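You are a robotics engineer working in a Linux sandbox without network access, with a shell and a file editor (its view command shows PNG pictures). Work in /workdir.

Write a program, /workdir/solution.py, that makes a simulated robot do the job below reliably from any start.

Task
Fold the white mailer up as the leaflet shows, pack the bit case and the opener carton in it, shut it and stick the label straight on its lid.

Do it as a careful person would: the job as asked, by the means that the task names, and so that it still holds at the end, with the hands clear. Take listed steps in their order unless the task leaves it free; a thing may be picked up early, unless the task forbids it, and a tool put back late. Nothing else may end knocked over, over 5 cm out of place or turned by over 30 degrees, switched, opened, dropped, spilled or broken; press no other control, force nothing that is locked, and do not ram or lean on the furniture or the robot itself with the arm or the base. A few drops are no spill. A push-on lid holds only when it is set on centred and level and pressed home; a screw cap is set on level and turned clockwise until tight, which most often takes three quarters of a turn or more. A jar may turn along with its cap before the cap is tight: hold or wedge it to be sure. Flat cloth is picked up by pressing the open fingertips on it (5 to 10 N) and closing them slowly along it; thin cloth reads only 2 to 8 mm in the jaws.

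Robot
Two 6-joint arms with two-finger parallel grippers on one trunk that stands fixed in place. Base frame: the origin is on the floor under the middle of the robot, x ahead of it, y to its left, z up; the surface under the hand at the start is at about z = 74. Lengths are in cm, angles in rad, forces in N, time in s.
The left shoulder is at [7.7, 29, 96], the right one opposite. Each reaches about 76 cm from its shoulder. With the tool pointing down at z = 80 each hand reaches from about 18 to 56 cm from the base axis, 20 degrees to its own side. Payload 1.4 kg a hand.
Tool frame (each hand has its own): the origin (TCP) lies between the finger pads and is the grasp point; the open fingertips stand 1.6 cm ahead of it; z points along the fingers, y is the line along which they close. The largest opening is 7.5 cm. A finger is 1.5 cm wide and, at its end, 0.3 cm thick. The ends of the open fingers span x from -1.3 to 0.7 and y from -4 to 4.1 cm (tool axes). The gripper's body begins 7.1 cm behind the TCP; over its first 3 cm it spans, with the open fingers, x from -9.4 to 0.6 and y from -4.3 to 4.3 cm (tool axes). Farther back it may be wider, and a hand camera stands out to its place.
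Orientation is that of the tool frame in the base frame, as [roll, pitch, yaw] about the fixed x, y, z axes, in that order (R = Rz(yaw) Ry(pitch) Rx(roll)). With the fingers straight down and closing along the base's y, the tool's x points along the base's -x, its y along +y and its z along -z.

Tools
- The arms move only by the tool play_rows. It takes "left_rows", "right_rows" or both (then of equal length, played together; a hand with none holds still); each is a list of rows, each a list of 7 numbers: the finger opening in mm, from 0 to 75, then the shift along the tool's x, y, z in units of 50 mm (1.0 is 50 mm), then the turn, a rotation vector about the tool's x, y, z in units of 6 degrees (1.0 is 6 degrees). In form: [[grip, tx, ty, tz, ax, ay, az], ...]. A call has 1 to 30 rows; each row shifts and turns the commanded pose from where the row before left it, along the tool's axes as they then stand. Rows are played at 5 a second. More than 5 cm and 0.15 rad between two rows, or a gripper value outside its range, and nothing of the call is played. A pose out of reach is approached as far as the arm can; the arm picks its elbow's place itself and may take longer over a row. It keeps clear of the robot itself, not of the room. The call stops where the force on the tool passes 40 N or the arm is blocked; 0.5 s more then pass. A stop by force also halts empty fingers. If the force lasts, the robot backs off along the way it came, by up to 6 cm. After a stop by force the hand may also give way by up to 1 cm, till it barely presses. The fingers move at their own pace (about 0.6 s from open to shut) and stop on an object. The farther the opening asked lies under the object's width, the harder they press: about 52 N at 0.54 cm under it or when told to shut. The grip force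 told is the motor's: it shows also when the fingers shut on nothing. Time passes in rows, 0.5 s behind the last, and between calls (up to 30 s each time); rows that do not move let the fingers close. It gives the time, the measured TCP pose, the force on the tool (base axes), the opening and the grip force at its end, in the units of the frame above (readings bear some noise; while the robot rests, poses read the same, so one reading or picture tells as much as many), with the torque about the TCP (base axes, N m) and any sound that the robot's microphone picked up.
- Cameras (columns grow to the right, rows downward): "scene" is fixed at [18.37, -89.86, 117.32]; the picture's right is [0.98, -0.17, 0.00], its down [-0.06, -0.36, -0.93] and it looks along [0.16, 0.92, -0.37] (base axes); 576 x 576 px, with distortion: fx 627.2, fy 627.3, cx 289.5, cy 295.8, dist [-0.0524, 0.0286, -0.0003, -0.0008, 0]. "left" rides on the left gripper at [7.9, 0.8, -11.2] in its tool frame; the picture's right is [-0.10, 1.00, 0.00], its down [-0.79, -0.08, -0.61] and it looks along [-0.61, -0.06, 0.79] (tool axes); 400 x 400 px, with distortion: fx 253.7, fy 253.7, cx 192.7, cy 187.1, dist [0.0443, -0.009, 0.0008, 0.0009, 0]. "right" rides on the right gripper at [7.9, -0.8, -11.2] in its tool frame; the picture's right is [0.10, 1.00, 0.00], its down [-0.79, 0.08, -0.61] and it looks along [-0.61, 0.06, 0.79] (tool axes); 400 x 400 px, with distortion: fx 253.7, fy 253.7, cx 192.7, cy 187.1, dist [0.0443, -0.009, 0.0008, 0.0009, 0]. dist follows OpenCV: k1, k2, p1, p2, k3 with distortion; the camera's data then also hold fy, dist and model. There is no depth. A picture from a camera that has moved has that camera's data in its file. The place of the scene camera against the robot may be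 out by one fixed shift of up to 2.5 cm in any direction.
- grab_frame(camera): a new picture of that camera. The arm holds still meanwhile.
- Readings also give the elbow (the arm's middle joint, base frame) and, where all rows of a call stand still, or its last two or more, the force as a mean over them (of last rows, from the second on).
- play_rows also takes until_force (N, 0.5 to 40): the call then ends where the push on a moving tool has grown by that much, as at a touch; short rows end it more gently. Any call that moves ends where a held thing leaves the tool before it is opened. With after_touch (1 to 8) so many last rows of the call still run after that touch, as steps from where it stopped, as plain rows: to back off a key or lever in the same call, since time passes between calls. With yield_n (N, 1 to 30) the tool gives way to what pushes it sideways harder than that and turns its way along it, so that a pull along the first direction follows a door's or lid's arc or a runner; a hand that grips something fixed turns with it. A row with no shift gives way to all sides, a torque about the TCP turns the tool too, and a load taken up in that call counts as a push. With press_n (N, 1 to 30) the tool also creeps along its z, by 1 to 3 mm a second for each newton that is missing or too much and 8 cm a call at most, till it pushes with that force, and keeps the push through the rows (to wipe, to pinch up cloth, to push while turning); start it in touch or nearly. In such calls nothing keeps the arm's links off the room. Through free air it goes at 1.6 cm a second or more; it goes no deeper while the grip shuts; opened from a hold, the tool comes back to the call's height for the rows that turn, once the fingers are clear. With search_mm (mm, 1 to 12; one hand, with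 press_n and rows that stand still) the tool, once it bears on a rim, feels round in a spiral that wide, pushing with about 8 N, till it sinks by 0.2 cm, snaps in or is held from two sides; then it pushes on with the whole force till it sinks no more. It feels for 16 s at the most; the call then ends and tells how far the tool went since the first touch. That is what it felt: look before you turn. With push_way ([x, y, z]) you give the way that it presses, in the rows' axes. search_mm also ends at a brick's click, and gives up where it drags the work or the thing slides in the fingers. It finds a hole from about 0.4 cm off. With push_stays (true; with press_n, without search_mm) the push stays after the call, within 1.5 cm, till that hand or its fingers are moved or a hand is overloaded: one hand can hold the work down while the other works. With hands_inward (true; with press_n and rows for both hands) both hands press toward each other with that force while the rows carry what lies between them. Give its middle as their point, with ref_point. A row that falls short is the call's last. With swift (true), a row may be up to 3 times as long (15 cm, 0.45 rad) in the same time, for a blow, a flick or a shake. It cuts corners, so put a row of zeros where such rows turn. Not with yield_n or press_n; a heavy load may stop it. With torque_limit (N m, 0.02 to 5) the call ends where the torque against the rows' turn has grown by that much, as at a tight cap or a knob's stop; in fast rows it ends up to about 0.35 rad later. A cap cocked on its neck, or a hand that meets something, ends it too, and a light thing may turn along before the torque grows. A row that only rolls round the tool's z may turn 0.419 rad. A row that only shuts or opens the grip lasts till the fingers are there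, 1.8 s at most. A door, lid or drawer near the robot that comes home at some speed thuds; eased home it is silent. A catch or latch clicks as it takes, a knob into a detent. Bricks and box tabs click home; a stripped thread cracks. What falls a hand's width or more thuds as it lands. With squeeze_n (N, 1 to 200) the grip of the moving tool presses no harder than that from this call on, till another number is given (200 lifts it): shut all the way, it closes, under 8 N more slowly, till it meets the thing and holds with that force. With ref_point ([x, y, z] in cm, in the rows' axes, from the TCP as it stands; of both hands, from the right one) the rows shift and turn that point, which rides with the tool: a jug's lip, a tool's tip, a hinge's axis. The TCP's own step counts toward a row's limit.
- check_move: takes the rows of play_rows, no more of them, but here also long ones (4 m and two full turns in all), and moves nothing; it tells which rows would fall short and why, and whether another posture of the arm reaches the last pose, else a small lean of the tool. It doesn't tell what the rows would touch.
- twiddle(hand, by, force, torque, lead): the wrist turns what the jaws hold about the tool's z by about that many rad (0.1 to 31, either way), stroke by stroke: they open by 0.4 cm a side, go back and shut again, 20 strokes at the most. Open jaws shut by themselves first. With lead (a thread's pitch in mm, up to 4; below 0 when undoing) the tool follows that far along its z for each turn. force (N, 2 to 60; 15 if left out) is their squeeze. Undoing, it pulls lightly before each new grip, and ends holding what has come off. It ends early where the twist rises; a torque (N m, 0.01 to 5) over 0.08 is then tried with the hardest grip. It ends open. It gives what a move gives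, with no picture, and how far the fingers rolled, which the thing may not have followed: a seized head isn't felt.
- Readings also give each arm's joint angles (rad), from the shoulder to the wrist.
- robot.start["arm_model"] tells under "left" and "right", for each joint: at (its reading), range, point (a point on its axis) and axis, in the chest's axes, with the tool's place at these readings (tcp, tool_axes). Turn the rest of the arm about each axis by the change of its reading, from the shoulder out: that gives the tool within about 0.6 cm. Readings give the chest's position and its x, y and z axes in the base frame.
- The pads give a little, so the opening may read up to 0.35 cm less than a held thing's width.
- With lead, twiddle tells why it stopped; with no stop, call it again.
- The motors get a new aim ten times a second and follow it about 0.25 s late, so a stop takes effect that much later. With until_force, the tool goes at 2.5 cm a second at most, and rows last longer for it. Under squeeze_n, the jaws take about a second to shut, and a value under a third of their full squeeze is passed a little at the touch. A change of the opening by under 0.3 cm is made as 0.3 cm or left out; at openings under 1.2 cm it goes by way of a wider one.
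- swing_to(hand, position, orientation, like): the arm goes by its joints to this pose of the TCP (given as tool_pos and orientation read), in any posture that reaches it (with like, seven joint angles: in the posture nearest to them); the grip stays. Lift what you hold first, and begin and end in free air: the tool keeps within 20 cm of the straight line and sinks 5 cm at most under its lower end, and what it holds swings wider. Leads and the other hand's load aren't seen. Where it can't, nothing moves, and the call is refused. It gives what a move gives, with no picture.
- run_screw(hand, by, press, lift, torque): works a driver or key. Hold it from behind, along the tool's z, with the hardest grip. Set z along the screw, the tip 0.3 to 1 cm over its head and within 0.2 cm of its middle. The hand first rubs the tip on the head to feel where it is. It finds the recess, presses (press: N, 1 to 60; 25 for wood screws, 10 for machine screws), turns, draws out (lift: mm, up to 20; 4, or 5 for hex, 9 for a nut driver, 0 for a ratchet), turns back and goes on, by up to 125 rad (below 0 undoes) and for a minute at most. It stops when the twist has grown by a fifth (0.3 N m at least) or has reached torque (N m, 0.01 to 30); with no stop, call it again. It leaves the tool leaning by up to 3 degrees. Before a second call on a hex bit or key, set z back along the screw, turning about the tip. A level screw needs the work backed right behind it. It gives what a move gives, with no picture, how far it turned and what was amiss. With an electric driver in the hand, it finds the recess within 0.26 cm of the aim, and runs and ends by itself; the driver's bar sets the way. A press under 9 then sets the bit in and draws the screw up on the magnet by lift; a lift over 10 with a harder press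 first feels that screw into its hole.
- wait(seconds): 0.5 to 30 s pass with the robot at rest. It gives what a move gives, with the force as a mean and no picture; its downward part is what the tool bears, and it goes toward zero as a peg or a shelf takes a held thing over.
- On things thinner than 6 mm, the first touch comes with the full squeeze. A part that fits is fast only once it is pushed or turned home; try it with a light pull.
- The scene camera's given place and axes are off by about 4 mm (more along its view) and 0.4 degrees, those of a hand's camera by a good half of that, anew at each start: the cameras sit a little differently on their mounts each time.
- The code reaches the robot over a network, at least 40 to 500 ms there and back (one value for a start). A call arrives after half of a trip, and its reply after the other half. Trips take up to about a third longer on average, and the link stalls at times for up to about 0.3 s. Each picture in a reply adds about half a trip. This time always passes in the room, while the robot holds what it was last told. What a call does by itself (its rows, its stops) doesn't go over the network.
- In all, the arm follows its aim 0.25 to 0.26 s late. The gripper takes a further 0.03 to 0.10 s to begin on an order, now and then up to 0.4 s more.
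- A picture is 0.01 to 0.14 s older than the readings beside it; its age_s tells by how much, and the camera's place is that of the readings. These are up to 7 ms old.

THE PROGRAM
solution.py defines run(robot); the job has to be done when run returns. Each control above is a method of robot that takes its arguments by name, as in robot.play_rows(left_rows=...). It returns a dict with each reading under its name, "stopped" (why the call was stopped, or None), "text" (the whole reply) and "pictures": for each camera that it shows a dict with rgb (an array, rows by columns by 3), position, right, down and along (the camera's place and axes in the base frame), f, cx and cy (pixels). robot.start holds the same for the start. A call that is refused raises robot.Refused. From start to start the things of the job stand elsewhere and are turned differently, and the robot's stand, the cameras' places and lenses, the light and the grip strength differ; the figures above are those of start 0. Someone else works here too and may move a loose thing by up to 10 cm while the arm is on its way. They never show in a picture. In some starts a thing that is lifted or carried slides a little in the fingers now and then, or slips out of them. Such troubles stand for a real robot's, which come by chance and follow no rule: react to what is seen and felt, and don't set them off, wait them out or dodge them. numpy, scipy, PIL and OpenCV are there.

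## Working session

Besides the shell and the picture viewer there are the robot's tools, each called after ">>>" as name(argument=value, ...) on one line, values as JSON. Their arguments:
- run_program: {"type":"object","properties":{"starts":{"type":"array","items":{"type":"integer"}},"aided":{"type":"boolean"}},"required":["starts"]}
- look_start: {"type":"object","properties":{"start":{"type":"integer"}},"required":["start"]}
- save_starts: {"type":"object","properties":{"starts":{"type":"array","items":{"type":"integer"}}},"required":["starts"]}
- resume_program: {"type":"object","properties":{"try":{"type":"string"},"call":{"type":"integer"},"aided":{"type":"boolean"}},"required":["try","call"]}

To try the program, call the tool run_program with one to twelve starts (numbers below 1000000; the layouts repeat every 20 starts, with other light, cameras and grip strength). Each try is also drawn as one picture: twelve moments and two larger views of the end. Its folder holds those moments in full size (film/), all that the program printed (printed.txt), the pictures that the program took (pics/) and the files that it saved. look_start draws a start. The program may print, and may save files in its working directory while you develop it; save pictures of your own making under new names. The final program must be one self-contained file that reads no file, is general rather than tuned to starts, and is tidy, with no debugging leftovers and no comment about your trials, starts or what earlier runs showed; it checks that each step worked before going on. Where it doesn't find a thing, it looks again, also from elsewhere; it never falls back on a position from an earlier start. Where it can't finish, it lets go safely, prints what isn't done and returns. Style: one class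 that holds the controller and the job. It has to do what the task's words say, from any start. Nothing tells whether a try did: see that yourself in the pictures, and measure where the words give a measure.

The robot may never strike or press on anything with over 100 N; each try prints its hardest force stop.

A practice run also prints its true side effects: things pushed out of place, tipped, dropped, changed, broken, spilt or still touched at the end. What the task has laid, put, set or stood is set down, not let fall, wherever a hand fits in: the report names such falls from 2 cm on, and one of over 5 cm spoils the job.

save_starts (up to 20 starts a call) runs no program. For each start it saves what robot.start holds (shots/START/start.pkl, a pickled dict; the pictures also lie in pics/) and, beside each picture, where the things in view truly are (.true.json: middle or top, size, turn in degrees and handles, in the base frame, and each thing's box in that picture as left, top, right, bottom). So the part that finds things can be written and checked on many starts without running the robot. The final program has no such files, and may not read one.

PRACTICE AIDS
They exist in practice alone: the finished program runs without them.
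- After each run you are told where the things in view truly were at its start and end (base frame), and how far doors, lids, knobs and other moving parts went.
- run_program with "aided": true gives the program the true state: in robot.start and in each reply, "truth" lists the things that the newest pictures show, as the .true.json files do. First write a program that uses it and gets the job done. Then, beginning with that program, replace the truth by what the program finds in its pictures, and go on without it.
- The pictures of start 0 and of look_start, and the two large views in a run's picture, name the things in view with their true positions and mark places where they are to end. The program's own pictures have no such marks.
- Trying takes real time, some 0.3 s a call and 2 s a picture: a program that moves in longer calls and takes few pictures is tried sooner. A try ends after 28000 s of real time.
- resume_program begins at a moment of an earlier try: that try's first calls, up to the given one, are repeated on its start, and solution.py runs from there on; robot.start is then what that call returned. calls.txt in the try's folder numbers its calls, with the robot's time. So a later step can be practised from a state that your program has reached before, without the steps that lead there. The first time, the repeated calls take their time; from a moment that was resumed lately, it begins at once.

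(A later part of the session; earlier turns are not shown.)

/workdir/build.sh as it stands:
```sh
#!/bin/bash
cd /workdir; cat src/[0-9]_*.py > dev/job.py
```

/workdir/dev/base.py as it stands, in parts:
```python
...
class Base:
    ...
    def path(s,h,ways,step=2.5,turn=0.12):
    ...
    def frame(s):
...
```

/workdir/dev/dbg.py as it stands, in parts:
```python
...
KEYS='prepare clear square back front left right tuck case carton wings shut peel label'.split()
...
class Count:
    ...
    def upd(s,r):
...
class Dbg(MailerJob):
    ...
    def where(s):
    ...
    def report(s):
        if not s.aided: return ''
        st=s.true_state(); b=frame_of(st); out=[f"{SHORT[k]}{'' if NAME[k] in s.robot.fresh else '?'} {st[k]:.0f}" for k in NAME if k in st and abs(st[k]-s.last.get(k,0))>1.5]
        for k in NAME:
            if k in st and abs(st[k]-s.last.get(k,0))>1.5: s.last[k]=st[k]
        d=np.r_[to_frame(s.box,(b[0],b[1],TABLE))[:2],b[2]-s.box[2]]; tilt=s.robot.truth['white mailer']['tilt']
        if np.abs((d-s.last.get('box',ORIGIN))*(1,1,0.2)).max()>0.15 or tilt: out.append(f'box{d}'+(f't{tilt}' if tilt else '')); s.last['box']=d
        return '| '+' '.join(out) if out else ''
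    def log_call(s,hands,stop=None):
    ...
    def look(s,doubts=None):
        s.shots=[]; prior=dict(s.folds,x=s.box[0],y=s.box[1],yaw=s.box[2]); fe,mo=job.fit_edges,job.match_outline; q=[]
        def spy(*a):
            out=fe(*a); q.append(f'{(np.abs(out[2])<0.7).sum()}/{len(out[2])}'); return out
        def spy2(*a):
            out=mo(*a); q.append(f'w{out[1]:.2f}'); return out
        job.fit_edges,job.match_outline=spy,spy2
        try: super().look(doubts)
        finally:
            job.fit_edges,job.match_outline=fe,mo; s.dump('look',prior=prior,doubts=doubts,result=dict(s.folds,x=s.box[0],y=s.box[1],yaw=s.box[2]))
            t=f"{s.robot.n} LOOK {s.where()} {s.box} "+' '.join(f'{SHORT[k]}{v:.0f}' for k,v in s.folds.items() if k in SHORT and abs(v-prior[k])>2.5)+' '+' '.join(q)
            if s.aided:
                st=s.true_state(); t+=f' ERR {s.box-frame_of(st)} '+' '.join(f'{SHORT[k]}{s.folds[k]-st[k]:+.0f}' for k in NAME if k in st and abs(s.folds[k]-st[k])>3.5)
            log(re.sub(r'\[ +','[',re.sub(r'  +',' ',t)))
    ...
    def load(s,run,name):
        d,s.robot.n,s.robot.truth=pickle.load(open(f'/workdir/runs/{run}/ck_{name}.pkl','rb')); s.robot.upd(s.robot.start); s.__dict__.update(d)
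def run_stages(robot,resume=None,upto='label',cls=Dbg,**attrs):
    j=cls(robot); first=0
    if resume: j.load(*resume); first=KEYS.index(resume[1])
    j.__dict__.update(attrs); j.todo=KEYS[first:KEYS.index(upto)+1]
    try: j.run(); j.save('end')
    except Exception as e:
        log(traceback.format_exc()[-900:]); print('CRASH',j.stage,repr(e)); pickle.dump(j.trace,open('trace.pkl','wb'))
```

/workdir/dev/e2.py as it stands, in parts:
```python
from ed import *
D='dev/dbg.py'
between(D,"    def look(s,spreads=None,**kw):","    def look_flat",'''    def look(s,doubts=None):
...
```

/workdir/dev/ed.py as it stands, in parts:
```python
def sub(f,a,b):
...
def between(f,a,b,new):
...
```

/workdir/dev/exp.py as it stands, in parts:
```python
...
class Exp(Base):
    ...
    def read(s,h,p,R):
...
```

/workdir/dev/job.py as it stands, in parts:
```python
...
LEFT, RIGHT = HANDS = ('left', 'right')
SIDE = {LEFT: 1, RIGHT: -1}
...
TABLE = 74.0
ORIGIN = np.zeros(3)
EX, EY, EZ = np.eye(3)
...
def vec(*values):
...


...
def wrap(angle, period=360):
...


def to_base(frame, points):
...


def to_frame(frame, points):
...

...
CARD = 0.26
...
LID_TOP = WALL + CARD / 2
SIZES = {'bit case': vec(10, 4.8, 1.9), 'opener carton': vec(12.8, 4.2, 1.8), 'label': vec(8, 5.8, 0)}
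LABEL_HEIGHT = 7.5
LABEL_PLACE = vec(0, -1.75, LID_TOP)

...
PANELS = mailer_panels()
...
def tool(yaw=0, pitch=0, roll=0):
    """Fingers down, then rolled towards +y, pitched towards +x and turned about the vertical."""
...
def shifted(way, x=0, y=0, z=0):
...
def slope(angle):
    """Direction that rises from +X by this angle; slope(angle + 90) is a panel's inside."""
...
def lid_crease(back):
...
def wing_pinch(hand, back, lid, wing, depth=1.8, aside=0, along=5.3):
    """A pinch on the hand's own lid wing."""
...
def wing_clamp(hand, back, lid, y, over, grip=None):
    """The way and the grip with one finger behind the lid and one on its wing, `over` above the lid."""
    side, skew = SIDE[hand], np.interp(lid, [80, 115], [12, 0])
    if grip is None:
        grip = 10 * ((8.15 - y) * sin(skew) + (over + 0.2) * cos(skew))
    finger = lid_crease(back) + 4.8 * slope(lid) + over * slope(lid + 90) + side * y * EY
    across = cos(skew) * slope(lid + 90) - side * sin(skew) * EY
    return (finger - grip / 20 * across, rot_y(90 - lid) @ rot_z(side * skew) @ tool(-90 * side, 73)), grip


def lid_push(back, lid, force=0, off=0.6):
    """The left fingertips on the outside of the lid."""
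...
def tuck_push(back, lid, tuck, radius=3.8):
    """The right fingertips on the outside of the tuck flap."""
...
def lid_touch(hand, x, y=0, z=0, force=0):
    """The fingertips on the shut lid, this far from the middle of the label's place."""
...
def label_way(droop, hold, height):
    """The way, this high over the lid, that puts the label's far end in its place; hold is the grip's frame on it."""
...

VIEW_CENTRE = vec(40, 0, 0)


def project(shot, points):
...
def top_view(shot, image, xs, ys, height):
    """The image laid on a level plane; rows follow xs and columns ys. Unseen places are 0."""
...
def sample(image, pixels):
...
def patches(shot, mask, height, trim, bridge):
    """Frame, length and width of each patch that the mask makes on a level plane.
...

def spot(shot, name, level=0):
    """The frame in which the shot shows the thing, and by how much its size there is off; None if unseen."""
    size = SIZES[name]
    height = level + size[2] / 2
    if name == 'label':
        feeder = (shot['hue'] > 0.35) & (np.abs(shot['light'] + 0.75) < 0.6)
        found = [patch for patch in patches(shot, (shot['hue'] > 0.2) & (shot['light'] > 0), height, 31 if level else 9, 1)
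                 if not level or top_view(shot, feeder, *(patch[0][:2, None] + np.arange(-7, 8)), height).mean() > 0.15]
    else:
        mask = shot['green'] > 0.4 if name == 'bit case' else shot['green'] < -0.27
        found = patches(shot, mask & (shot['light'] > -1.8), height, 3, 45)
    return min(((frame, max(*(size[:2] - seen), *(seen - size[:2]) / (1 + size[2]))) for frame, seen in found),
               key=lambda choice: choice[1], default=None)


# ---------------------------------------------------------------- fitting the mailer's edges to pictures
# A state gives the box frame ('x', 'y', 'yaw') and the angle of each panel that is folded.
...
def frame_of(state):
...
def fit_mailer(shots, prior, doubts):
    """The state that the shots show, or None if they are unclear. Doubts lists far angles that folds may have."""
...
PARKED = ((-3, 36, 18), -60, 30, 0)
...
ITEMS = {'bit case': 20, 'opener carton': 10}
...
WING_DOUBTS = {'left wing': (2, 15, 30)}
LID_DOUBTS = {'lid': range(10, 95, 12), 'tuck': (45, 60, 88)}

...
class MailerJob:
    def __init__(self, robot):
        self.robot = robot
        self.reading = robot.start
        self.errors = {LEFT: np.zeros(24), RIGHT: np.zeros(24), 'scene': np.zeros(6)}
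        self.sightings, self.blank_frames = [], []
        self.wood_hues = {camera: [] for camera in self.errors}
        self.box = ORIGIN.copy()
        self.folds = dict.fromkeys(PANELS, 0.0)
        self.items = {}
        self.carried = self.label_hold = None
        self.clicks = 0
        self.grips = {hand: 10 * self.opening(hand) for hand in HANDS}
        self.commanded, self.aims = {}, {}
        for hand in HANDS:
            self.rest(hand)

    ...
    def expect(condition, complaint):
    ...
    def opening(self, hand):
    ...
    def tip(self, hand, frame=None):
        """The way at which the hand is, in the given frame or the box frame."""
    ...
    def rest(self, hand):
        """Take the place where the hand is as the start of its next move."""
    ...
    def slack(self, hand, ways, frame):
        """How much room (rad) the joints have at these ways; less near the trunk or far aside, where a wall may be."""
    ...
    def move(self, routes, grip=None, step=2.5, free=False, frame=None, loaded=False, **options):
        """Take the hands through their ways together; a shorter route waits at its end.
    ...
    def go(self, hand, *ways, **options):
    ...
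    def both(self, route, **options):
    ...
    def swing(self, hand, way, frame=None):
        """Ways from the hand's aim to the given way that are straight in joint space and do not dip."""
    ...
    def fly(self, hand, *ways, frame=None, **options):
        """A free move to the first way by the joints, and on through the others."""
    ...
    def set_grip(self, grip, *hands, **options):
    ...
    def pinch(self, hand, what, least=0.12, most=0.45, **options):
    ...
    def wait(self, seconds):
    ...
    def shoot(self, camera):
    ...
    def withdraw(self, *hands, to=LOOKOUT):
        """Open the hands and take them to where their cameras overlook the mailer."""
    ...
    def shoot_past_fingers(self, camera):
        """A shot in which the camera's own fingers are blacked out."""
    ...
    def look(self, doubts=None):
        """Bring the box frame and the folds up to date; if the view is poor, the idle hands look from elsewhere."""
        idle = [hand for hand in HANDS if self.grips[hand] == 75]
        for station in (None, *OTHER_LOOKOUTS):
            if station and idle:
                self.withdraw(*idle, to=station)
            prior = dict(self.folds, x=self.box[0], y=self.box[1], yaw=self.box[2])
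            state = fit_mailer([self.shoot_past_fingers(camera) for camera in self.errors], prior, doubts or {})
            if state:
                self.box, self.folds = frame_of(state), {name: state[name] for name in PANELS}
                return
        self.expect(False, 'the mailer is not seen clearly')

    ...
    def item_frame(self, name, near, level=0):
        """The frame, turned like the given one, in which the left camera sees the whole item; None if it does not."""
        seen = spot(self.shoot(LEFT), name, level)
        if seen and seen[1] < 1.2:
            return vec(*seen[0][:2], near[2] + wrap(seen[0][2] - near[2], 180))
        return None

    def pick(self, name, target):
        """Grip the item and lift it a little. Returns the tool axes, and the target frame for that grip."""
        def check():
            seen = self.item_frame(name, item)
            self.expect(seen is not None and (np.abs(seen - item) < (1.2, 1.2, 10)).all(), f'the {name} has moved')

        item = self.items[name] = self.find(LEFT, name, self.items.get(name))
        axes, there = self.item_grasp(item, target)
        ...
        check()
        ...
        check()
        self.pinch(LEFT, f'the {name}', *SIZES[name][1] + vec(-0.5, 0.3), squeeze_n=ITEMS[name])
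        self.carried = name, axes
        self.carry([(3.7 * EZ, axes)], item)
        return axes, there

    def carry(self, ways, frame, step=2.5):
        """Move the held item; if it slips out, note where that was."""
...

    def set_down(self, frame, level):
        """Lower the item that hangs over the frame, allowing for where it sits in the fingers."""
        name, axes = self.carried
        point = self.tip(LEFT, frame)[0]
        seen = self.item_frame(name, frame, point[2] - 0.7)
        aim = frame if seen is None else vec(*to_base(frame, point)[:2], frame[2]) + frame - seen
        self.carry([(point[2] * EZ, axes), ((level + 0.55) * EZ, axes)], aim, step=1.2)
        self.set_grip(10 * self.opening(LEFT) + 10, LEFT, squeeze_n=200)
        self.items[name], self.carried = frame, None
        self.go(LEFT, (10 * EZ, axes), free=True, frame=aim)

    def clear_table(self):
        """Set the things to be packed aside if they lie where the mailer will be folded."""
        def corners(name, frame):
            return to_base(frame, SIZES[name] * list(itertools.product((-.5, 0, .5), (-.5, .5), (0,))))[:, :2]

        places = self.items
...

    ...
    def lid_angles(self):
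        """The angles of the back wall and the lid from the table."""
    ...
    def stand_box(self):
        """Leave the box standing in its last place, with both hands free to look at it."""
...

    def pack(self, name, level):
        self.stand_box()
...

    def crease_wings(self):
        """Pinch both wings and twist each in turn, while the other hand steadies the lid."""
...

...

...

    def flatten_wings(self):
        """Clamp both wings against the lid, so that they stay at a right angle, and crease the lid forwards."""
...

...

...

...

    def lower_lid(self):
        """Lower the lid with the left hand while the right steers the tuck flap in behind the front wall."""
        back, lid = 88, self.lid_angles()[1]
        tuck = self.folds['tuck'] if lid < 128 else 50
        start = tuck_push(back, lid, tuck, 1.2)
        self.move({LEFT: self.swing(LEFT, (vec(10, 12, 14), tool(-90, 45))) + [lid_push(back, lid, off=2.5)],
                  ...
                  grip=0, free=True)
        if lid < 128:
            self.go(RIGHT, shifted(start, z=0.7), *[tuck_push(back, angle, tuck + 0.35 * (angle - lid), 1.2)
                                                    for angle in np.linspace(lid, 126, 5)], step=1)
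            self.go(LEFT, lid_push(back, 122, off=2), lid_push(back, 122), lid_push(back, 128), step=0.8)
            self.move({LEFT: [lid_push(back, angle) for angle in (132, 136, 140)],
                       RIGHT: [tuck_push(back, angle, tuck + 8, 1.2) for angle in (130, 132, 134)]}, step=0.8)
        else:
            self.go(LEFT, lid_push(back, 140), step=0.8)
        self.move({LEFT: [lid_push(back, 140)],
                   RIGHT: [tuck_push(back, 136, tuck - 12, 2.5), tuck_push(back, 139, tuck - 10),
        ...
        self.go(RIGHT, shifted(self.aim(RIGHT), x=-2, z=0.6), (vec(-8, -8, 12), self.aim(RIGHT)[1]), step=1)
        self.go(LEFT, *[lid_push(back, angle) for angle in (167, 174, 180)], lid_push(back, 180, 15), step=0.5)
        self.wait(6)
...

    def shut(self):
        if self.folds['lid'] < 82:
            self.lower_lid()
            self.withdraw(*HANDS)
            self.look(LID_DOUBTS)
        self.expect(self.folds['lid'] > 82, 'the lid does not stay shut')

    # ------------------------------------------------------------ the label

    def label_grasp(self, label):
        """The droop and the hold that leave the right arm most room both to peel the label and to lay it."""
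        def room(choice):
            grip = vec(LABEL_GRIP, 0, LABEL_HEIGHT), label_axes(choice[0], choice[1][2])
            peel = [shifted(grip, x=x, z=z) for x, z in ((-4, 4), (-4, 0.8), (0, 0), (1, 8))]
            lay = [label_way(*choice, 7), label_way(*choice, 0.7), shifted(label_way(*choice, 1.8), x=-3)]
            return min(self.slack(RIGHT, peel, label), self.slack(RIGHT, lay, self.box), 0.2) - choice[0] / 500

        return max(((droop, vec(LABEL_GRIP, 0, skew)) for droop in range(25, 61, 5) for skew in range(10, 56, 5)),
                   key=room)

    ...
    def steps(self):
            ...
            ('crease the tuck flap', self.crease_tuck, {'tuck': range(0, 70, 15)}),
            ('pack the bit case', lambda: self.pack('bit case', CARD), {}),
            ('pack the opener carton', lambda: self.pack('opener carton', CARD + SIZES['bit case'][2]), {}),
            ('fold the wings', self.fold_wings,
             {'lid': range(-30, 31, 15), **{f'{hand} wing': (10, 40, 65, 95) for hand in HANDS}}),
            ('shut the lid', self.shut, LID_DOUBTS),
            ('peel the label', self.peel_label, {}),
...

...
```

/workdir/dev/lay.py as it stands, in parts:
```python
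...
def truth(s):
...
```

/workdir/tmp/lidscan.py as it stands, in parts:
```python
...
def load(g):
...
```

```bash
cd /workdir && cp -r src src_c18 && cd dev && python3 - <<'E'
from ed import *
between(V,'def spot(shot, name, level=0):','# ---------------------------------------------------------------- fitting the mailer', '''def block(shot, frame, outline, level, thickness):
    """Frame, length and width of the block that shows this outline on its middle plane.

    The outline is made by the top edges that face away from the camera and the bottom edges that face it.
    """
    eye = to_frame(frame, shot['eye'])
    edges = np.outer((1, -1), outline / 2) - eye[:2]
    edges *= (eye[2] - level - thickness * (edges * [[1], [-1]] > 0)) / (eye[2] - level - thickness / 2)
    return vec(*to_base(frame, (*eye[:2] + edges.mean(0), 0))[:2], frame[2]), edges[0] - edges[1]


def spot(shot, name, level=0):
    """The frame in which the shot shows the thing, and by how much its size there is off; None if unseen."""
    size = SIZES[name]
    if name == 'label':
        paper = (shot['hue'] > 0.2) & (shot['light'] > 0)
        feeder = (shot['hue'] > 0.35) & (np.abs(shot['light'] + 0.75) < 0.6)
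        found = [patch for patch in patches(shot, paper, level, 31 if level else 9, 1) if not level
                 or top_view(shot, feeder, *(patch[0][:2, None] + np.arange(-7, 8)), level).mean() > 0.15]
    else:
        mask = (shot['green'] > 0.3 if name == 'bit case' else shot['green'] < ORANGE) & (shot['light'] > -1.8)
        found = [block(shot, *patch, level, size[2]) for patch in patches(shot, mask, level + size[2] / 2, 3, 45)]
    return min(((frame, np.abs(seen - size[:2]).max()) for frame, seen in found),
               key=lambda choice: choice[1], default=None)


def carton_offset(shots, box):
    """How far left of the middle the opener carton lies in the box; 0 unless the shots show both its ends."""
    size, ys = SIZES['opener carton'], np.arange(-8.5, 8.5, 0.1)
    top = np.broadcast_arrays(np.arange(-4, 4, 0.1)[:, None], ys, LEVELS['opener carton'] + size[2])
    points = to_base(box, np.stack(top, -1))
    seen = ys[np.any([(sample(shot['green'], project(shot, points)) < ORANGE).sum(0) > 8 for shot in shots], 0)]
    return (seen[0] + seen[-1]) / 2 if len(seen) and seen[-1] - seen[0] > size[0] - 1.2 else 0


''')
sub(V,"VIEW_CENTRE = vec(40, 0, 0)\n","VIEW_CENTRE = vec(40, 0, 0)\nORANGE = -0.27\n")
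sub(G,"LABEL_HEIGHT = 7.5\n","LEVELS = {'bit case': CARD, 'opener carton': CARD + SIZES['bit case'][2]}    # the carton lies on the case\nLABEL_HEIGHT = 7.5\n")
sub(C,"""            state = fit_mailer([self.shoot_past_fingers(camera) for camera in self.errors], prior, doubts or {})
            if state:
                self.box, self.folds = frame_of(state), {name: state[name] for name in PANELS}
""","""            shots = [self.shoot_past_fingers(camera) for camera in self.errors]
            state = fit_mailer(shots, prior, doubts or {})
            if state:
                self.box, self.folds = frame_of(state), {name: state[name] for name in PANELS}
                self.carton_offset = carton_offset(shots, self.box)
""")
sub(C,"        self.clicks = 0\n","        self.clicks = self.carton_offset = 0\n")
sub(S,"if seen and seen[1] < 1.2:","if seen and seen[1] < 1.6:")
sub(S,"""        self.pinch(LEFT, f'the {name}', *SIZES[name][1] + vec(-0.5, 0.3), squeeze_n=ITEMS[name])
        self.carried = name, axes
        self.carry([(3.7 * EZ, axes)], item)
        return axes, there
""","""        self.lift(name, item, axes, 0)
        return axes, there

    def lift(self, name, frame, axes, level):
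        self.pinch(LEFT, f'the {name}', *SIZES[name][1] + vec(-0.5, 0.3), squeeze_n=ITEMS[name])
        self.carried = name, axes, self.tip(LEFT)[0][2] - level
        self.carry([((level + 3.7) * EZ, axes)], frame)
""")
between(S,"    def set_down(self, frame, level):","    def clear_table(self):",'''    def set_down(self, frame, level):
        """Lower the item that hangs over the frame, and look twice on the way for where it sits in the fingers."""
        name, axes, overhang = self.carried
        aim = frame
        for height in (level + overhang + 0.8, level + min(overhang, 0.6) - 0.1):
            point = self.tip(LEFT, frame)[0]
            seen = self.item_frame(name, frame, point[2] - overhang)
            if seen is not None:
                aim = vec(*to_base(frame, point)[:2], aim[2]) + frame - seen
            self.carry([(point[2] * EZ, axes), (height * EZ, axes)], aim, step=1.2)
        self.set_grip(10 * self.opening(LEFT) + 10, LEFT, squeeze_n=200)
        self.items[name], self.carried = frame, None
        self.go(LEFT, (10 * EZ, axes), free=True, frame=aim)

''')
between(S,"    def pack(self, name, level):","    def crease_wings(self):",'''    def packing_place(self):
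        return vec(*to_base(self.box, 0.3 * EX)[:2], self.box[2] - 90)

    def pack(self, name):
        self.stand_box()
        self.withdraw(RIGHT, to=PARKED)
        if np.linalg.norm(self.items[name][:2] - self.box[:2]) > 7:
            axes, place = self.pick(name, self.packing_place())
            beside = to_frame(place, to_base(self.box, (-2, 20.5, 3.7))), axes
            self.carry([*self.swing(LEFT, beside, place), shifted(beside, z=6), (9.7 * EZ, axes)], place)
            self.set_down(place, LEVELS[name])
        else:
            self.fly(LEFT, (12 * EZ, tool(-90, -15)), grip=75)
        seen = spot(self.shoot(LEFT), name, LEVELS[name])
        self.go(LEFT, shifted(self.aim(LEFT), x=-1, y=18), step=4, free=True)
        if not seen or np.linalg.norm(seen[0][:2] - self.box[:2]) > 5:
            self.items[name] = vec(*to_base(self.box, 20 * EY)[:2], 0)
            self.expect(False, f'the {name} is not in the box')

    def centre_carton(self):
        """Take the packed carton up again and put it in the middle, where the lid's wings pass its ends."""
        name, place, axes = 'opener carton', self.packing_place(), tool(0, 15)
        approach = [(to_frame(place, to_base(self.box, point)), axes) for point in ((-4, 14, 13), (-3, 0, 12))]
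        self.withdraw(RIGHT, to=PARKED)
        self.fly(LEFT, *approach, (8 * EZ, axes), grip=66, frame=place)
        seen = spot(self.shoot(LEFT), name, LEVELS[name])
        self.expect(seen and abs(wrap(seen[0][2] - place[2], 180)) < 20, f'the {name} does not lie along the box')
        carton = vec(*to_base(place, to_frame(place, (*seen[0][:2], TABLE)) * EY)[:2], place[2])
        carton[2] += wrap(seen[0][2] - place[2], 180)
        self.go(LEFT, (8 * EZ, axes), ((LEVELS[name] + 0.7) * EZ, axes), step=0.5, frame=carton, until_force=15)
        self.lift(name, carton, axes, LEVELS[name])
        self.carry([((LEVELS[name] + 3.7) * EZ, axes)], place)
        self.set_down(place, LEVELS[name])
        self.go(LEFT, *approach[::-1], free=True, frame=place)
        self.withdraw(*HANDS)
        self.look()

''')
between(S,"    def flatten_wings(self):","    def lower_lid(self):",'''    def swing_lid(self, angle, rest):
        """Clamp both wings against the lid, so that they stay square, and bend the lid; it springs back to rest."""
        back, lid = self.lid_angles()

        def clamp(places, grip=None, **options):
            ways = {hand: [wing_clamp(hand, back, *place, grip) for place in places] for hand in HANDS}
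            self.both(lambda hand: [way for way, _ in ways[hand]], grip=ways[LEFT][-1][1], **options)

        clamp([(lid, 11.5, 3.5)], 55)
        clamp([(lid, 8.5, 3.5), (lid, 6.1, 3.3)], 55, step=1)
        for y, over in ((5.6, 2.8), (5, 2), (4.6, 1.3)):
            clamp([(lid, y, over)], step=0.5)
        for part in np.linspace(lid, angle, 13)[1:].reshape(3, 4):
            clamp([(between, 4.6, 1.3) for between in part])
        self.wait(4)
        clamp([(angle + (rest - angle) * part, y, over)
               for part, y, over in ((0.2, 5.8, 2.8), (0.55, 8, 3.2), (0.7, 10, 3.2))], 40, step=1.2)
        self.both(lambda hand: [shifted(self.aim(hand), y=SIDE[hand], z=5)], free=True)
        self.folds.update({'back': 87, 'lid': rest - 87, 'left wing': 95, 'right wing': 95})
        self.withdraw(*HANDS)
        self.look(WINGS_DOUBTS)

    def fold_wings(self):
        """Turn the wings in and leave the lid leaning forwards; if it leans that way already, open it first."""
        if self.folds['lid'] > 0:
            self.swing_lid(45, 65)
        self.stand_box()
        if abs(self.carton_offset) > 0.8:
            self.centre_carton()
        if min(self.folds[f'{hand} wing'] for hand in HANDS) < 45:
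            self.crease_wings()
            self.look()
        self.swing_lid(135, 105)
        self.expect(min(self.folds[f'{hand} wing'] for hand in HANDS) > 83, 'the wings spring back')
        self.expect(abs(self.carton_offset) < 1, 'the opener carton has slid under a wing')

''')
sub(S,"""        back, lid = 88, self.lid_angles()[1]
        tuck = self.folds['tuck'] if lid < 128 else 50
""","""        back, lid, tuck = 88, self.lid_angles()[1], self.folds['tuck']
""")
between(S,"        if lid < 128:\n            self.go(RIGHT, shifted(start, z=0.7)","        self.move({LEFT: [lid_push(back, 140)],",'''        self.go(RIGHT, shifted(start, z=0.7), *[tuck_push(back, angle, tuck + 0.35 * (angle - lid), 1.2)
                                                for angle in np.linspace(lid, 126, 5)], step=1)
        self.go(LEFT, lid_push(back, 122, off=2), lid_push(back, 122), lid_push(back, 128), step=0.8)
        self.move({LEFT: [lid_push(back, angle) for angle in (132, 136, 140)],
                   RIGHT: [tuck_push(back, angle, tuck + 8, 1.2) for angle in (130, 132, 134)]}, step=0.8)
''')
between(S,"        self.go(LEFT, *[lid_push(back, angle) for angle in (167, 174, 180)]","    # ------------------------------------------------------------ the label",'''
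    def shut(self):
        """Lower the lid, press it home and feel that it is down. A lid that has sprung out is creased anew."""
        if 30 < self.folds['lid'] < 59:
            self.fold_wings()
        if self.folds['lid'] < 59:
            self.lower_lid()
        else:
            self.fly(LEFT, (vec(2, 12, 15), tool(-90, 45)), lid_push(88, 135), lid_push(88, 150), grip=0)
        self.go(LEFT, *[lid_push(88, angle) for angle in (167, 174, 180)], lid_push(88, 180, 15), step=0.5)
        self.wait(6)
        down = self.tip(LEFT)[0][2] < LID_TOP + 0.95
        self.go(LEFT, *[lid_push(88, angle) for angle in (180, 170, 160, 130)], step=0.7)
        self.folds.update({'back': 89, 'lid': 92, 'tuck': 88, 'left wing': 90, 'right wing': 90})
        self.withdraw(*HANDS)
        self.look(LID_DOUBTS)
        self.expect(down and self.folds['lid'] > 82, 'the lid does not shut')

''')
sub(S,"lambda: self.pack('bit case', CARD), {}","lambda: self.pack('bit case'), {}")
sub(S,"lambda: self.pack('opener carton', CARD + SIZES['bit case'][2]), {}","lambda: self.pack('opener carton'), {}")
sub(S,"""            ('fold the wings', self.fold_wings,
             {'lid': range(-30, 31, 15), **{f'{hand} wing': (10, 40, 65, 95) for hand in HANDS}}),
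""","""            ('fold the wings', self.fold_wings, WINGS_DOUBTS),
""")
sub(C,"LID_DOUBTS = {","WINGS_DOUBTS = {'lid': range(-30, 46, 15), 'left wing': (10, 40, 65, 95), 'right wing': (10, 40, 65, 95)}\nLID_DOUBTS = {")
sub(S,"            name, axes = self.carried\n","            name, axes, _ = self.carried\n")
E
cd .. && ./build.sh && grep -n "tool(90, 15)\|item_grasp" dev/job.py; cat dev/ed.py; grep -n "carried\|pack" dev/dry.py
```

```text
1156:    def item_grasp(self, item, target):
1179:        axes, there = self.item_grasp(item, target)
def sub(f,a,b):
    f='/workdir/'+f; s=open(f).read(); assert s.count(a)==1,(f,a,s.count(a)); open(f,'w').write(s.replace(a,b))
def between(f,a,b,new):
    f='/workdir/'+f; s=open(f).read(); assert s.count(a)==1,(f,a,s.count(a)); i=s.index(a); j=s.index(b,i+1); open(f,'w').write(s[:i]+new+s[j:])
G,V,C,S='src/1_geometry.py','src/2_vision.py','src/3_control.py','src/4_steps.py'
47:                if s.carried and h==LEFT and s.stage!='clear':
48:                    nm,ax=s.carried; p,R=s.commanded[h]; C=(SIZES[nm]*list(itertools.product(np.linspace(-.5,.5,7),(-.5,.5),(0,1)))-0.7*EZ)@ax@R.T+p+R@TIP-TABLE*EZ; Q=to_frame(s.box,C+TABLE*EZ)
82:        name=s.carried[0]; super().set_down(frame,level); s.busy=None; s.packed=frame
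85:def _spot(s,name,*a): s.last=name; return (s.lab if name=='label' else s.real[name] if name in s.real else s.packed).copy(),0
```

```bash
cd /workdir/dev && python3 - <<'E'
from ed import *
sub(G,"    finger = lid_crease(back) + 4.8 * slope(lid) + over","    along = np.interp(lid, [135, 145], [4.8, 6.5])\n    finger = lid_crease(back) + along * slope(lid) + over")
sub('dev/dry.py',"nm,ax=s.carried;","nm,ax,_=s.carried;")
E
cd .. && ./build.sh && python3 - <<'E'
import sys,pickle; sys.path.insert(0,'/workdir/dev')
from job import *
np.set_printoptions(suppress=True,precision=2)
for run in ('120_start13','120_start9','120_start10'):
    J=MailerJob.__new__(MailerJob); J.__dict__.update(pickle.load(open(f'runs/{run}/ck_shut.pkl','rb'))[0]); print(J.box)
    print('look',[round(J.slack(LEFT,[(12*EZ,a)],J.box),2) for a in (tool(-90,-15),tool(-90,0),tool(0,15),tool(-60,-10),tool(-90,15))])
    for h in HANDS: print(h,[round(J.slack(h,[wing_clamp(h,87,l,y,o)[0] for y,o in((11.5,3.5),(4.6,1.3))],J.box),2) for l in (45,55,65,107,135,142,148)])
    print([round(J.slack(LEFT,[(vec(*p),tool(-90,15))],J.box),2) for p in((-4,14,13),(-3,0,12),(0,0,8),(0,0,2.8))])
E
```

```text
[40.15 10.81 13.73]
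look [np.float64(0.18), 0.25, 0.25, np.float64(0.17), 0.25]
left [np.float64(0.24), np.float64(0.25), 0.25, np.float64(0.18), np.float64(0.14), np.float64(0.03), np.float64(-0.21)]
right [np.float64(-0.79), 0.25, 0.25, 0.25, 0.25, 0.25, np.float64(0.24)]
[0.25, 0.25, 0.25, 0.25]
[38.99 10.31 10.17]
look [np.float64(0.16), 0.25, 0.25, np.float64(0.15), 0.25]
left [0.25, 0.25, 0.25, 0.25, np.float64(0.17), np.float64(0.08), np.float64(-0.16)]
right [0.25, 0.25, 0.25, 0.25, 0.25, 0.25, np.float64(0.22)]
[0.25, 0.25, 0.25, 0.25]
[40.4  10.41 12.16]
look [np.float64(0.16), 0.25, 0.25, np.float64(0.15), 0.25]
left [0.25, 0.25, 0.25, np.float64(0.24), np.float64(0.21), np.float64(-0.01), np.float64(-0.24)]
right [np.float64(-0.52), 0.25, 0.25, 0.25, 0.25, 0.25, 0.25]
[0.25, 0.25, 0.25, 0.25]
```

```bash
cd /workdir/dev && python3 - <<'E'
from ed import *
sub(G,"    along = np.interp(lid, [135, 145], [4.8, 6.5])\n    finger = lid_crease(back) + along * slope(lid) + over","    finger = lid_crease(back) + 4.8 * slope(lid) + over")
sub(S,"""bend the lid; it springs back to rest.\"\"\"
        back, lid = self.lid_angles()
""","""bend the lid; it springs back to rest.\"\"\"
        back, lid = np.minimum(self.lid_angles(), 137)
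""")
sub(S,"self.swing_lid(45, 65)","self.swing_lid(52, 70)")
sub(S,"(12 * EZ, tool(-90, -15))","(12 * EZ, tool(-90, 0))")
E
cd .. && ./build.sh && python3 - <<'E'
import sys,pickle; sys.path.insert(0,'/workdir/dev')
from job import *
np.set_printoptions(suppress=True,precision=2)
J=MailerJob.__new__(MailerJob); J.__dict__.update(pickle.load(open(f'runs/120_start9/ck_shut.pkl','rb'))[0])
for box in [(39,9,7),(39,8,4),(39,8,1),(38,8,4),(38,7,4),(39,6,4),(39,6,0),(39,10.3,11),(39,9.3,8),(39,9.3,5)]:
    J.box=vec(*box); f=lambda h,ws: round(float(J.slack(h,ws,J.box)),2)
    print(box,'wing',[f(h,[wing_pinch(h,88,62,a) for a in (28,60,90,120)]+[wing_pinch(h,88,62,50,depth=10)]) for h in HANDS],
      'clamp',[f(h,[wing_clamp(h,87,l,y,o)[0] for y,o in((11.5,3.5),(4.6,1.3)) for l in(52,62,90,110,137)]) for h in HANDS],
      'shut',f(LEFT,[lid_push(88,a) for a in(105,130,160,180)]),f(RIGHT,[tuck_push(88,*a) for a in((105,57,1.2),(139,50),(139,118),(159,109,2.5))]),
      'lay',[max(s for s in range(10,56,5) if s==10 or f(RIGHT,[label_way(d,vec(-2.5,0,s),h) for h in(7,.7)])>-9) and [s for s in range(10,56,5) if f(RIGHT,[label_way(d,vec(-2.5,0,s),h) for h in(7,.7)]+[shifted(label_way(d,vec(-2.5,0,s),1.8),x=-3)])>0.05][:1] for d in(30,45,60)],
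      'rub',[f(h,[lid_touch(h,x,y) for x,y in((3.2,0),(-3.6,0),(0,-5.4))]) for h in HANDS])
E
```

```text
(39, 9, 7) wing [0.25, 0.25] clamp [0.14, 0.25] shut 0.25 0.25 lay [[30], [], []] rub [0.25, 0.25]
(39, 8, 4) wing [0.25, 0.25] clamp [0.07, 0.25] shut 0.25 0.25 lay [[35], [], []] rub [0.25, 0.25]
(39, 8, 1) wing [0.25, 0.25] clamp [-0.19, 0.24] shut 0.25 0.25 lay [[40], [], []] rub [0.25, 0.25]
(38, 8, 4) wing [0.25, 0.25] clamp [0.03, 0.25] shut 0.25 0.25 lay [[35], [], []] rub [0.25, 0.25]
(38, 7, 4) wing [0.25, 0.25] clamp [0.2, 0.25] shut 0.25 0.25 lay [[35], [], []] rub [0.25, 0.25]
(39, 6, 4) wing [0.25, 0.25] clamp [0.25, 0.25] shut 0.25 0.25 lay [[30], [], []] rub [0.25, 0.25]
(39, 6, 0) wing [0.25, 0.25] clamp [0.07, 0.24] shut 0.25 0.25 lay [[40], [], []] rub [0.25, 0.25]
(39, 10.3, 11) wing [0.25, 0.25] clamp [0.23, 0.25] shut 0.25 0.25 lay [[20], [40], []] rub [0.25, 0.25]
(39, 9.3, 8) wing [0.25, 0.25] clamp [0.17, 0.25] shut 0.25 0.25 lay [[25], [], []] rub [0.25, 0.25]
(39, 9.3, 5) wing [0.25, 0.25] clamp [-0.07, 0.25] shut 0.25 0.25 lay [[35], [], []] rub [0.25, 0.25]
```

```bash
cd /workdir && python3 - <<'E'
import re
s=open('dev/dbg.py').read()
s=s.replace("def run_stages(robot,resume=None,upto='label',cls=Dbg,**attrs):","def run_stages(robot,resume=None,upto='label',cls=Dbg,begin=None,**attrs):").replace("first=KEYS.index(resume[1])\n","first=KEYS.index(begin or resume[1])\n")
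s=s.replace("        if np.abs((d-s.last.get('box',ORIGIN))*(1,1,0.2)).max()>0.15 or tilt:","""        for k in ITEMS:
            if k in s.robot.fresh and s.anchor is not None and s.stage in('case','carton','wings','shut'):
                v=s.robot.truth[k]; p=np.r_[to_frame(b,to_base(s.anchor[1],to_frame(s.anchor[0],v['centre']))),wrap(v['yaw']+s.anchor[1][2]-s.anchor[0][2]-b[2]-90,180)]
                if abs(p[1])<6 and np.abs((p-s.last.get(k,99))*(1,1,1,.1)).max()>0.25: out.append(f'{k[0]}{p}'); s.last[k]=p
        if np.abs((d-s.last.get('box',ORIGIN))*(1,1,0.2)).max()>0.15 or tilt:""")
s=s.replace("""+' '+' '.join(q)\n""","""+' '+' '.join(q)+(f' off{s.carton_offset:.1f}' if getattr(s,'carton_offset',0) else '')\n""")
s=s.replace("s.robot.upd(s.robot.start); s.__dict__.update(d)","s.robot.upd(s.robot.start); s.__dict__.update(d); s.fresh_truth=set()")
s+='''
class Watch(Dbg):
    """keeps the truth fresh with scene pictures in the named methods"""
    watch=('swing_lid',)
    def play(s,path,**o):
        stop=MailerJob.play(s,path,**o)
        if s.where().split(':')[0] in s.watch: r=s.reading; s.robot.grab_frame(camera='scene'); s.reading=r
        s.log_call(list(path[0]),stop); return stop
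'''
open('dev/dbg.py','w').write(s)
E
cat > solution.py <<'E'
import sys; sys.path.insert(0,'/workdir/dev')
from dbg import *
def run(robot): run_stages(robot,resume=('120_start13','shut'),begin='wings',upto='shut',cls=Watch)
E
python3 -c "import solution"; sed -n 405,416p runs/120_start13/calls.txt | cut -c1-100
```

```text
405 609.9 s wait
406 611.7 s play_rows
407 613.1 s play_rows
408 616.1 s play_rows
409 616.2 s grab_frame
410 616.4 s grab_frame
411 616.5 s grab_frame
412 620.3 s play_rows
413 623.8 s play_rows
414 626.0 s play_rows
415 627.4 s play_rows
416 631.4 s play_rows
```

>>> resume_program(try="120_start13", call=411, aided=true)

```text
start 13: the program ran to its end; ended at 747 s after 105 calls; force stops 0; side effects: none; picture: runs/121_start13/film.png
truly, at the start (base frame, cm): white mailer middle [29.1, -16.5, 74.1], turned -91.0 degrees; bit case middle [28.8, 18.5, 74.9], turned -10.0 degrees; white mailer inside top [29.5, -16.5, 74.3], turned -91.0 degrees; opener carton middle [45.7, 14.4, 74.9], turned 13.0 degrees; label middle [41.2, -51.6, 81.5], turned -70.0 degrees; white mailer left inner wall middle [29.3, 2.9, 74.1], turned to 0.0 degrees (shut 90.0, open 0.0); white mailer left wall top middle [29.3, -0.5, 74.1], turned to 0.0 degrees (shut 90.0, open 0.0); white mailer left outer wall middle [29.2, -4.0, 74.1], turned to -0.0 degrees (shut 90.0, open 0.0); white mailer left front ear middle [20.8, -5.0, 74.1], turned to -0.0 degrees (shut 90.0, open 0.0); white mailer left back ear middle [37.6, -5.2, 74.1], turned to 0.0 degrees (shut 90.0, open 0.0); white mailer right outer wall middle [28.9, -29.0, 74.1], turned to -0.0 degrees (shut 90.0, open 0.0); white mailer right back ear middle [37.3, -28.0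, 74.1], turned to 0.0 degrees (shut 90.0, open 0.0); white mailer right wall top middle [28.9, -32.5, 74.1], turned to 0.0 degrees (shut 90.0, open 0.0); white mailer back wall middle [37.6, -16.6, 74.1], turned to -0.0 degrees (shut 90.0, open 0.0); white mailer right front ear middle [20.5, -27.8, 74.1], turned to -0.0 degrees (shut 90.0, open 0.0); white mailer front wall middle [20.6, -16.4, 74.1], turned to 0.0 degrees (shut 90.0, open 0.0)
truly, at the end (base frame, cm): white mailer middle [41.5, 10.8, 74.1], turned -78.0 degrees; label middle [41.2, -51.6, 81.5], turned -70.0 degrees; white mailer left wall top middle [39.7, 19.6, 80.5], turned to 77.2 degrees (shut 90.0, open 0.0); white mailer right wall top middle [43.4, 1.9, 80.5], turned to 80.1 degrees (shut 90.0, open 0.0); white mailer left outer wall middle [39.6, 19.9, 77.3], turned to 89.7 degrees (shut 90.0, open 0.0); white mailer right outer wall middle [43.5, 1.6, 77.3], turned to 89.6 degrees (shut 90.0, open 0.0); white mailer left inner wall middle [39.7, 19.2, 77.5], turned to 102.0 degrees (shut 90.0, open 0.0); white mailer right inner wall middle [43.3, 2.3, 77.5], turned to 99.1 degrees (shut 90.0, open 0.0); white mailer lid middle [41.6, 10.8, 80.2], turned to 91.9 degrees (shut 90.0, open 0.0); white mailer front wall middle [36.2, 9.6, 77.3], turned to 88.4 degrees (shut 90.0, open 0.0); white mailer tuck flap middle [36.5, 9.7, 77.2], turned to 87.7 degrees (shut 90.0, open 0.0); white mailer back wall middle [46.8, 11.9, 77.3], turned to 90.7 degrees (shut 90.0, open 0.0); white mailer leaflet middle [70.8, -7.2, 87.3], turned -85.0 degrees; label feeder middle [45.2, -50.1, 77.7], turned -70.0 degrees
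truly, parts that move: white mailer left inner wall turns from 90 (shut) to 0 (open) degrees: 0 at the start, 0 to 119.6 on the way, 102 at the end; white mailer left wall top turns from 90 (shut) to 0 (open) degrees: 0 at the start, 0 to 80.3 on the way, 77.2 at the end; white mailer left outer wall turns from 90 (shut) to 0 (open) degrees: -0 at the start, -0.1 to 90.4 on the way, 89.7 at the end; white mailer left front ear turns from 90 (shut) to 0 (open) degrees: -0 at the start, -64.4 to 141.5 on the way, 89.5 at the end; white mailer left back ear turns from 90 (shut) to 0 (open) degrees: 0 at the start, -75.8 to 145.6 on the way, 89.5 at the end; white mailer right outer wall turns from 90 (shut) to 0 (open) degrees: -0 at the start, -0 to 90.4 on the way, 89.6 at the end; white mailer right back ear turns from 90 (shut) to 0 (open) degrees: 0 at the start, -75.8 to 147.5 on the way, 89.4 at the end; white mailer right wall top turns from 90 (shut) to 0 (open) degrees: 0 at the start, 0 to 89.2 on the way, 80.1 at the end
```

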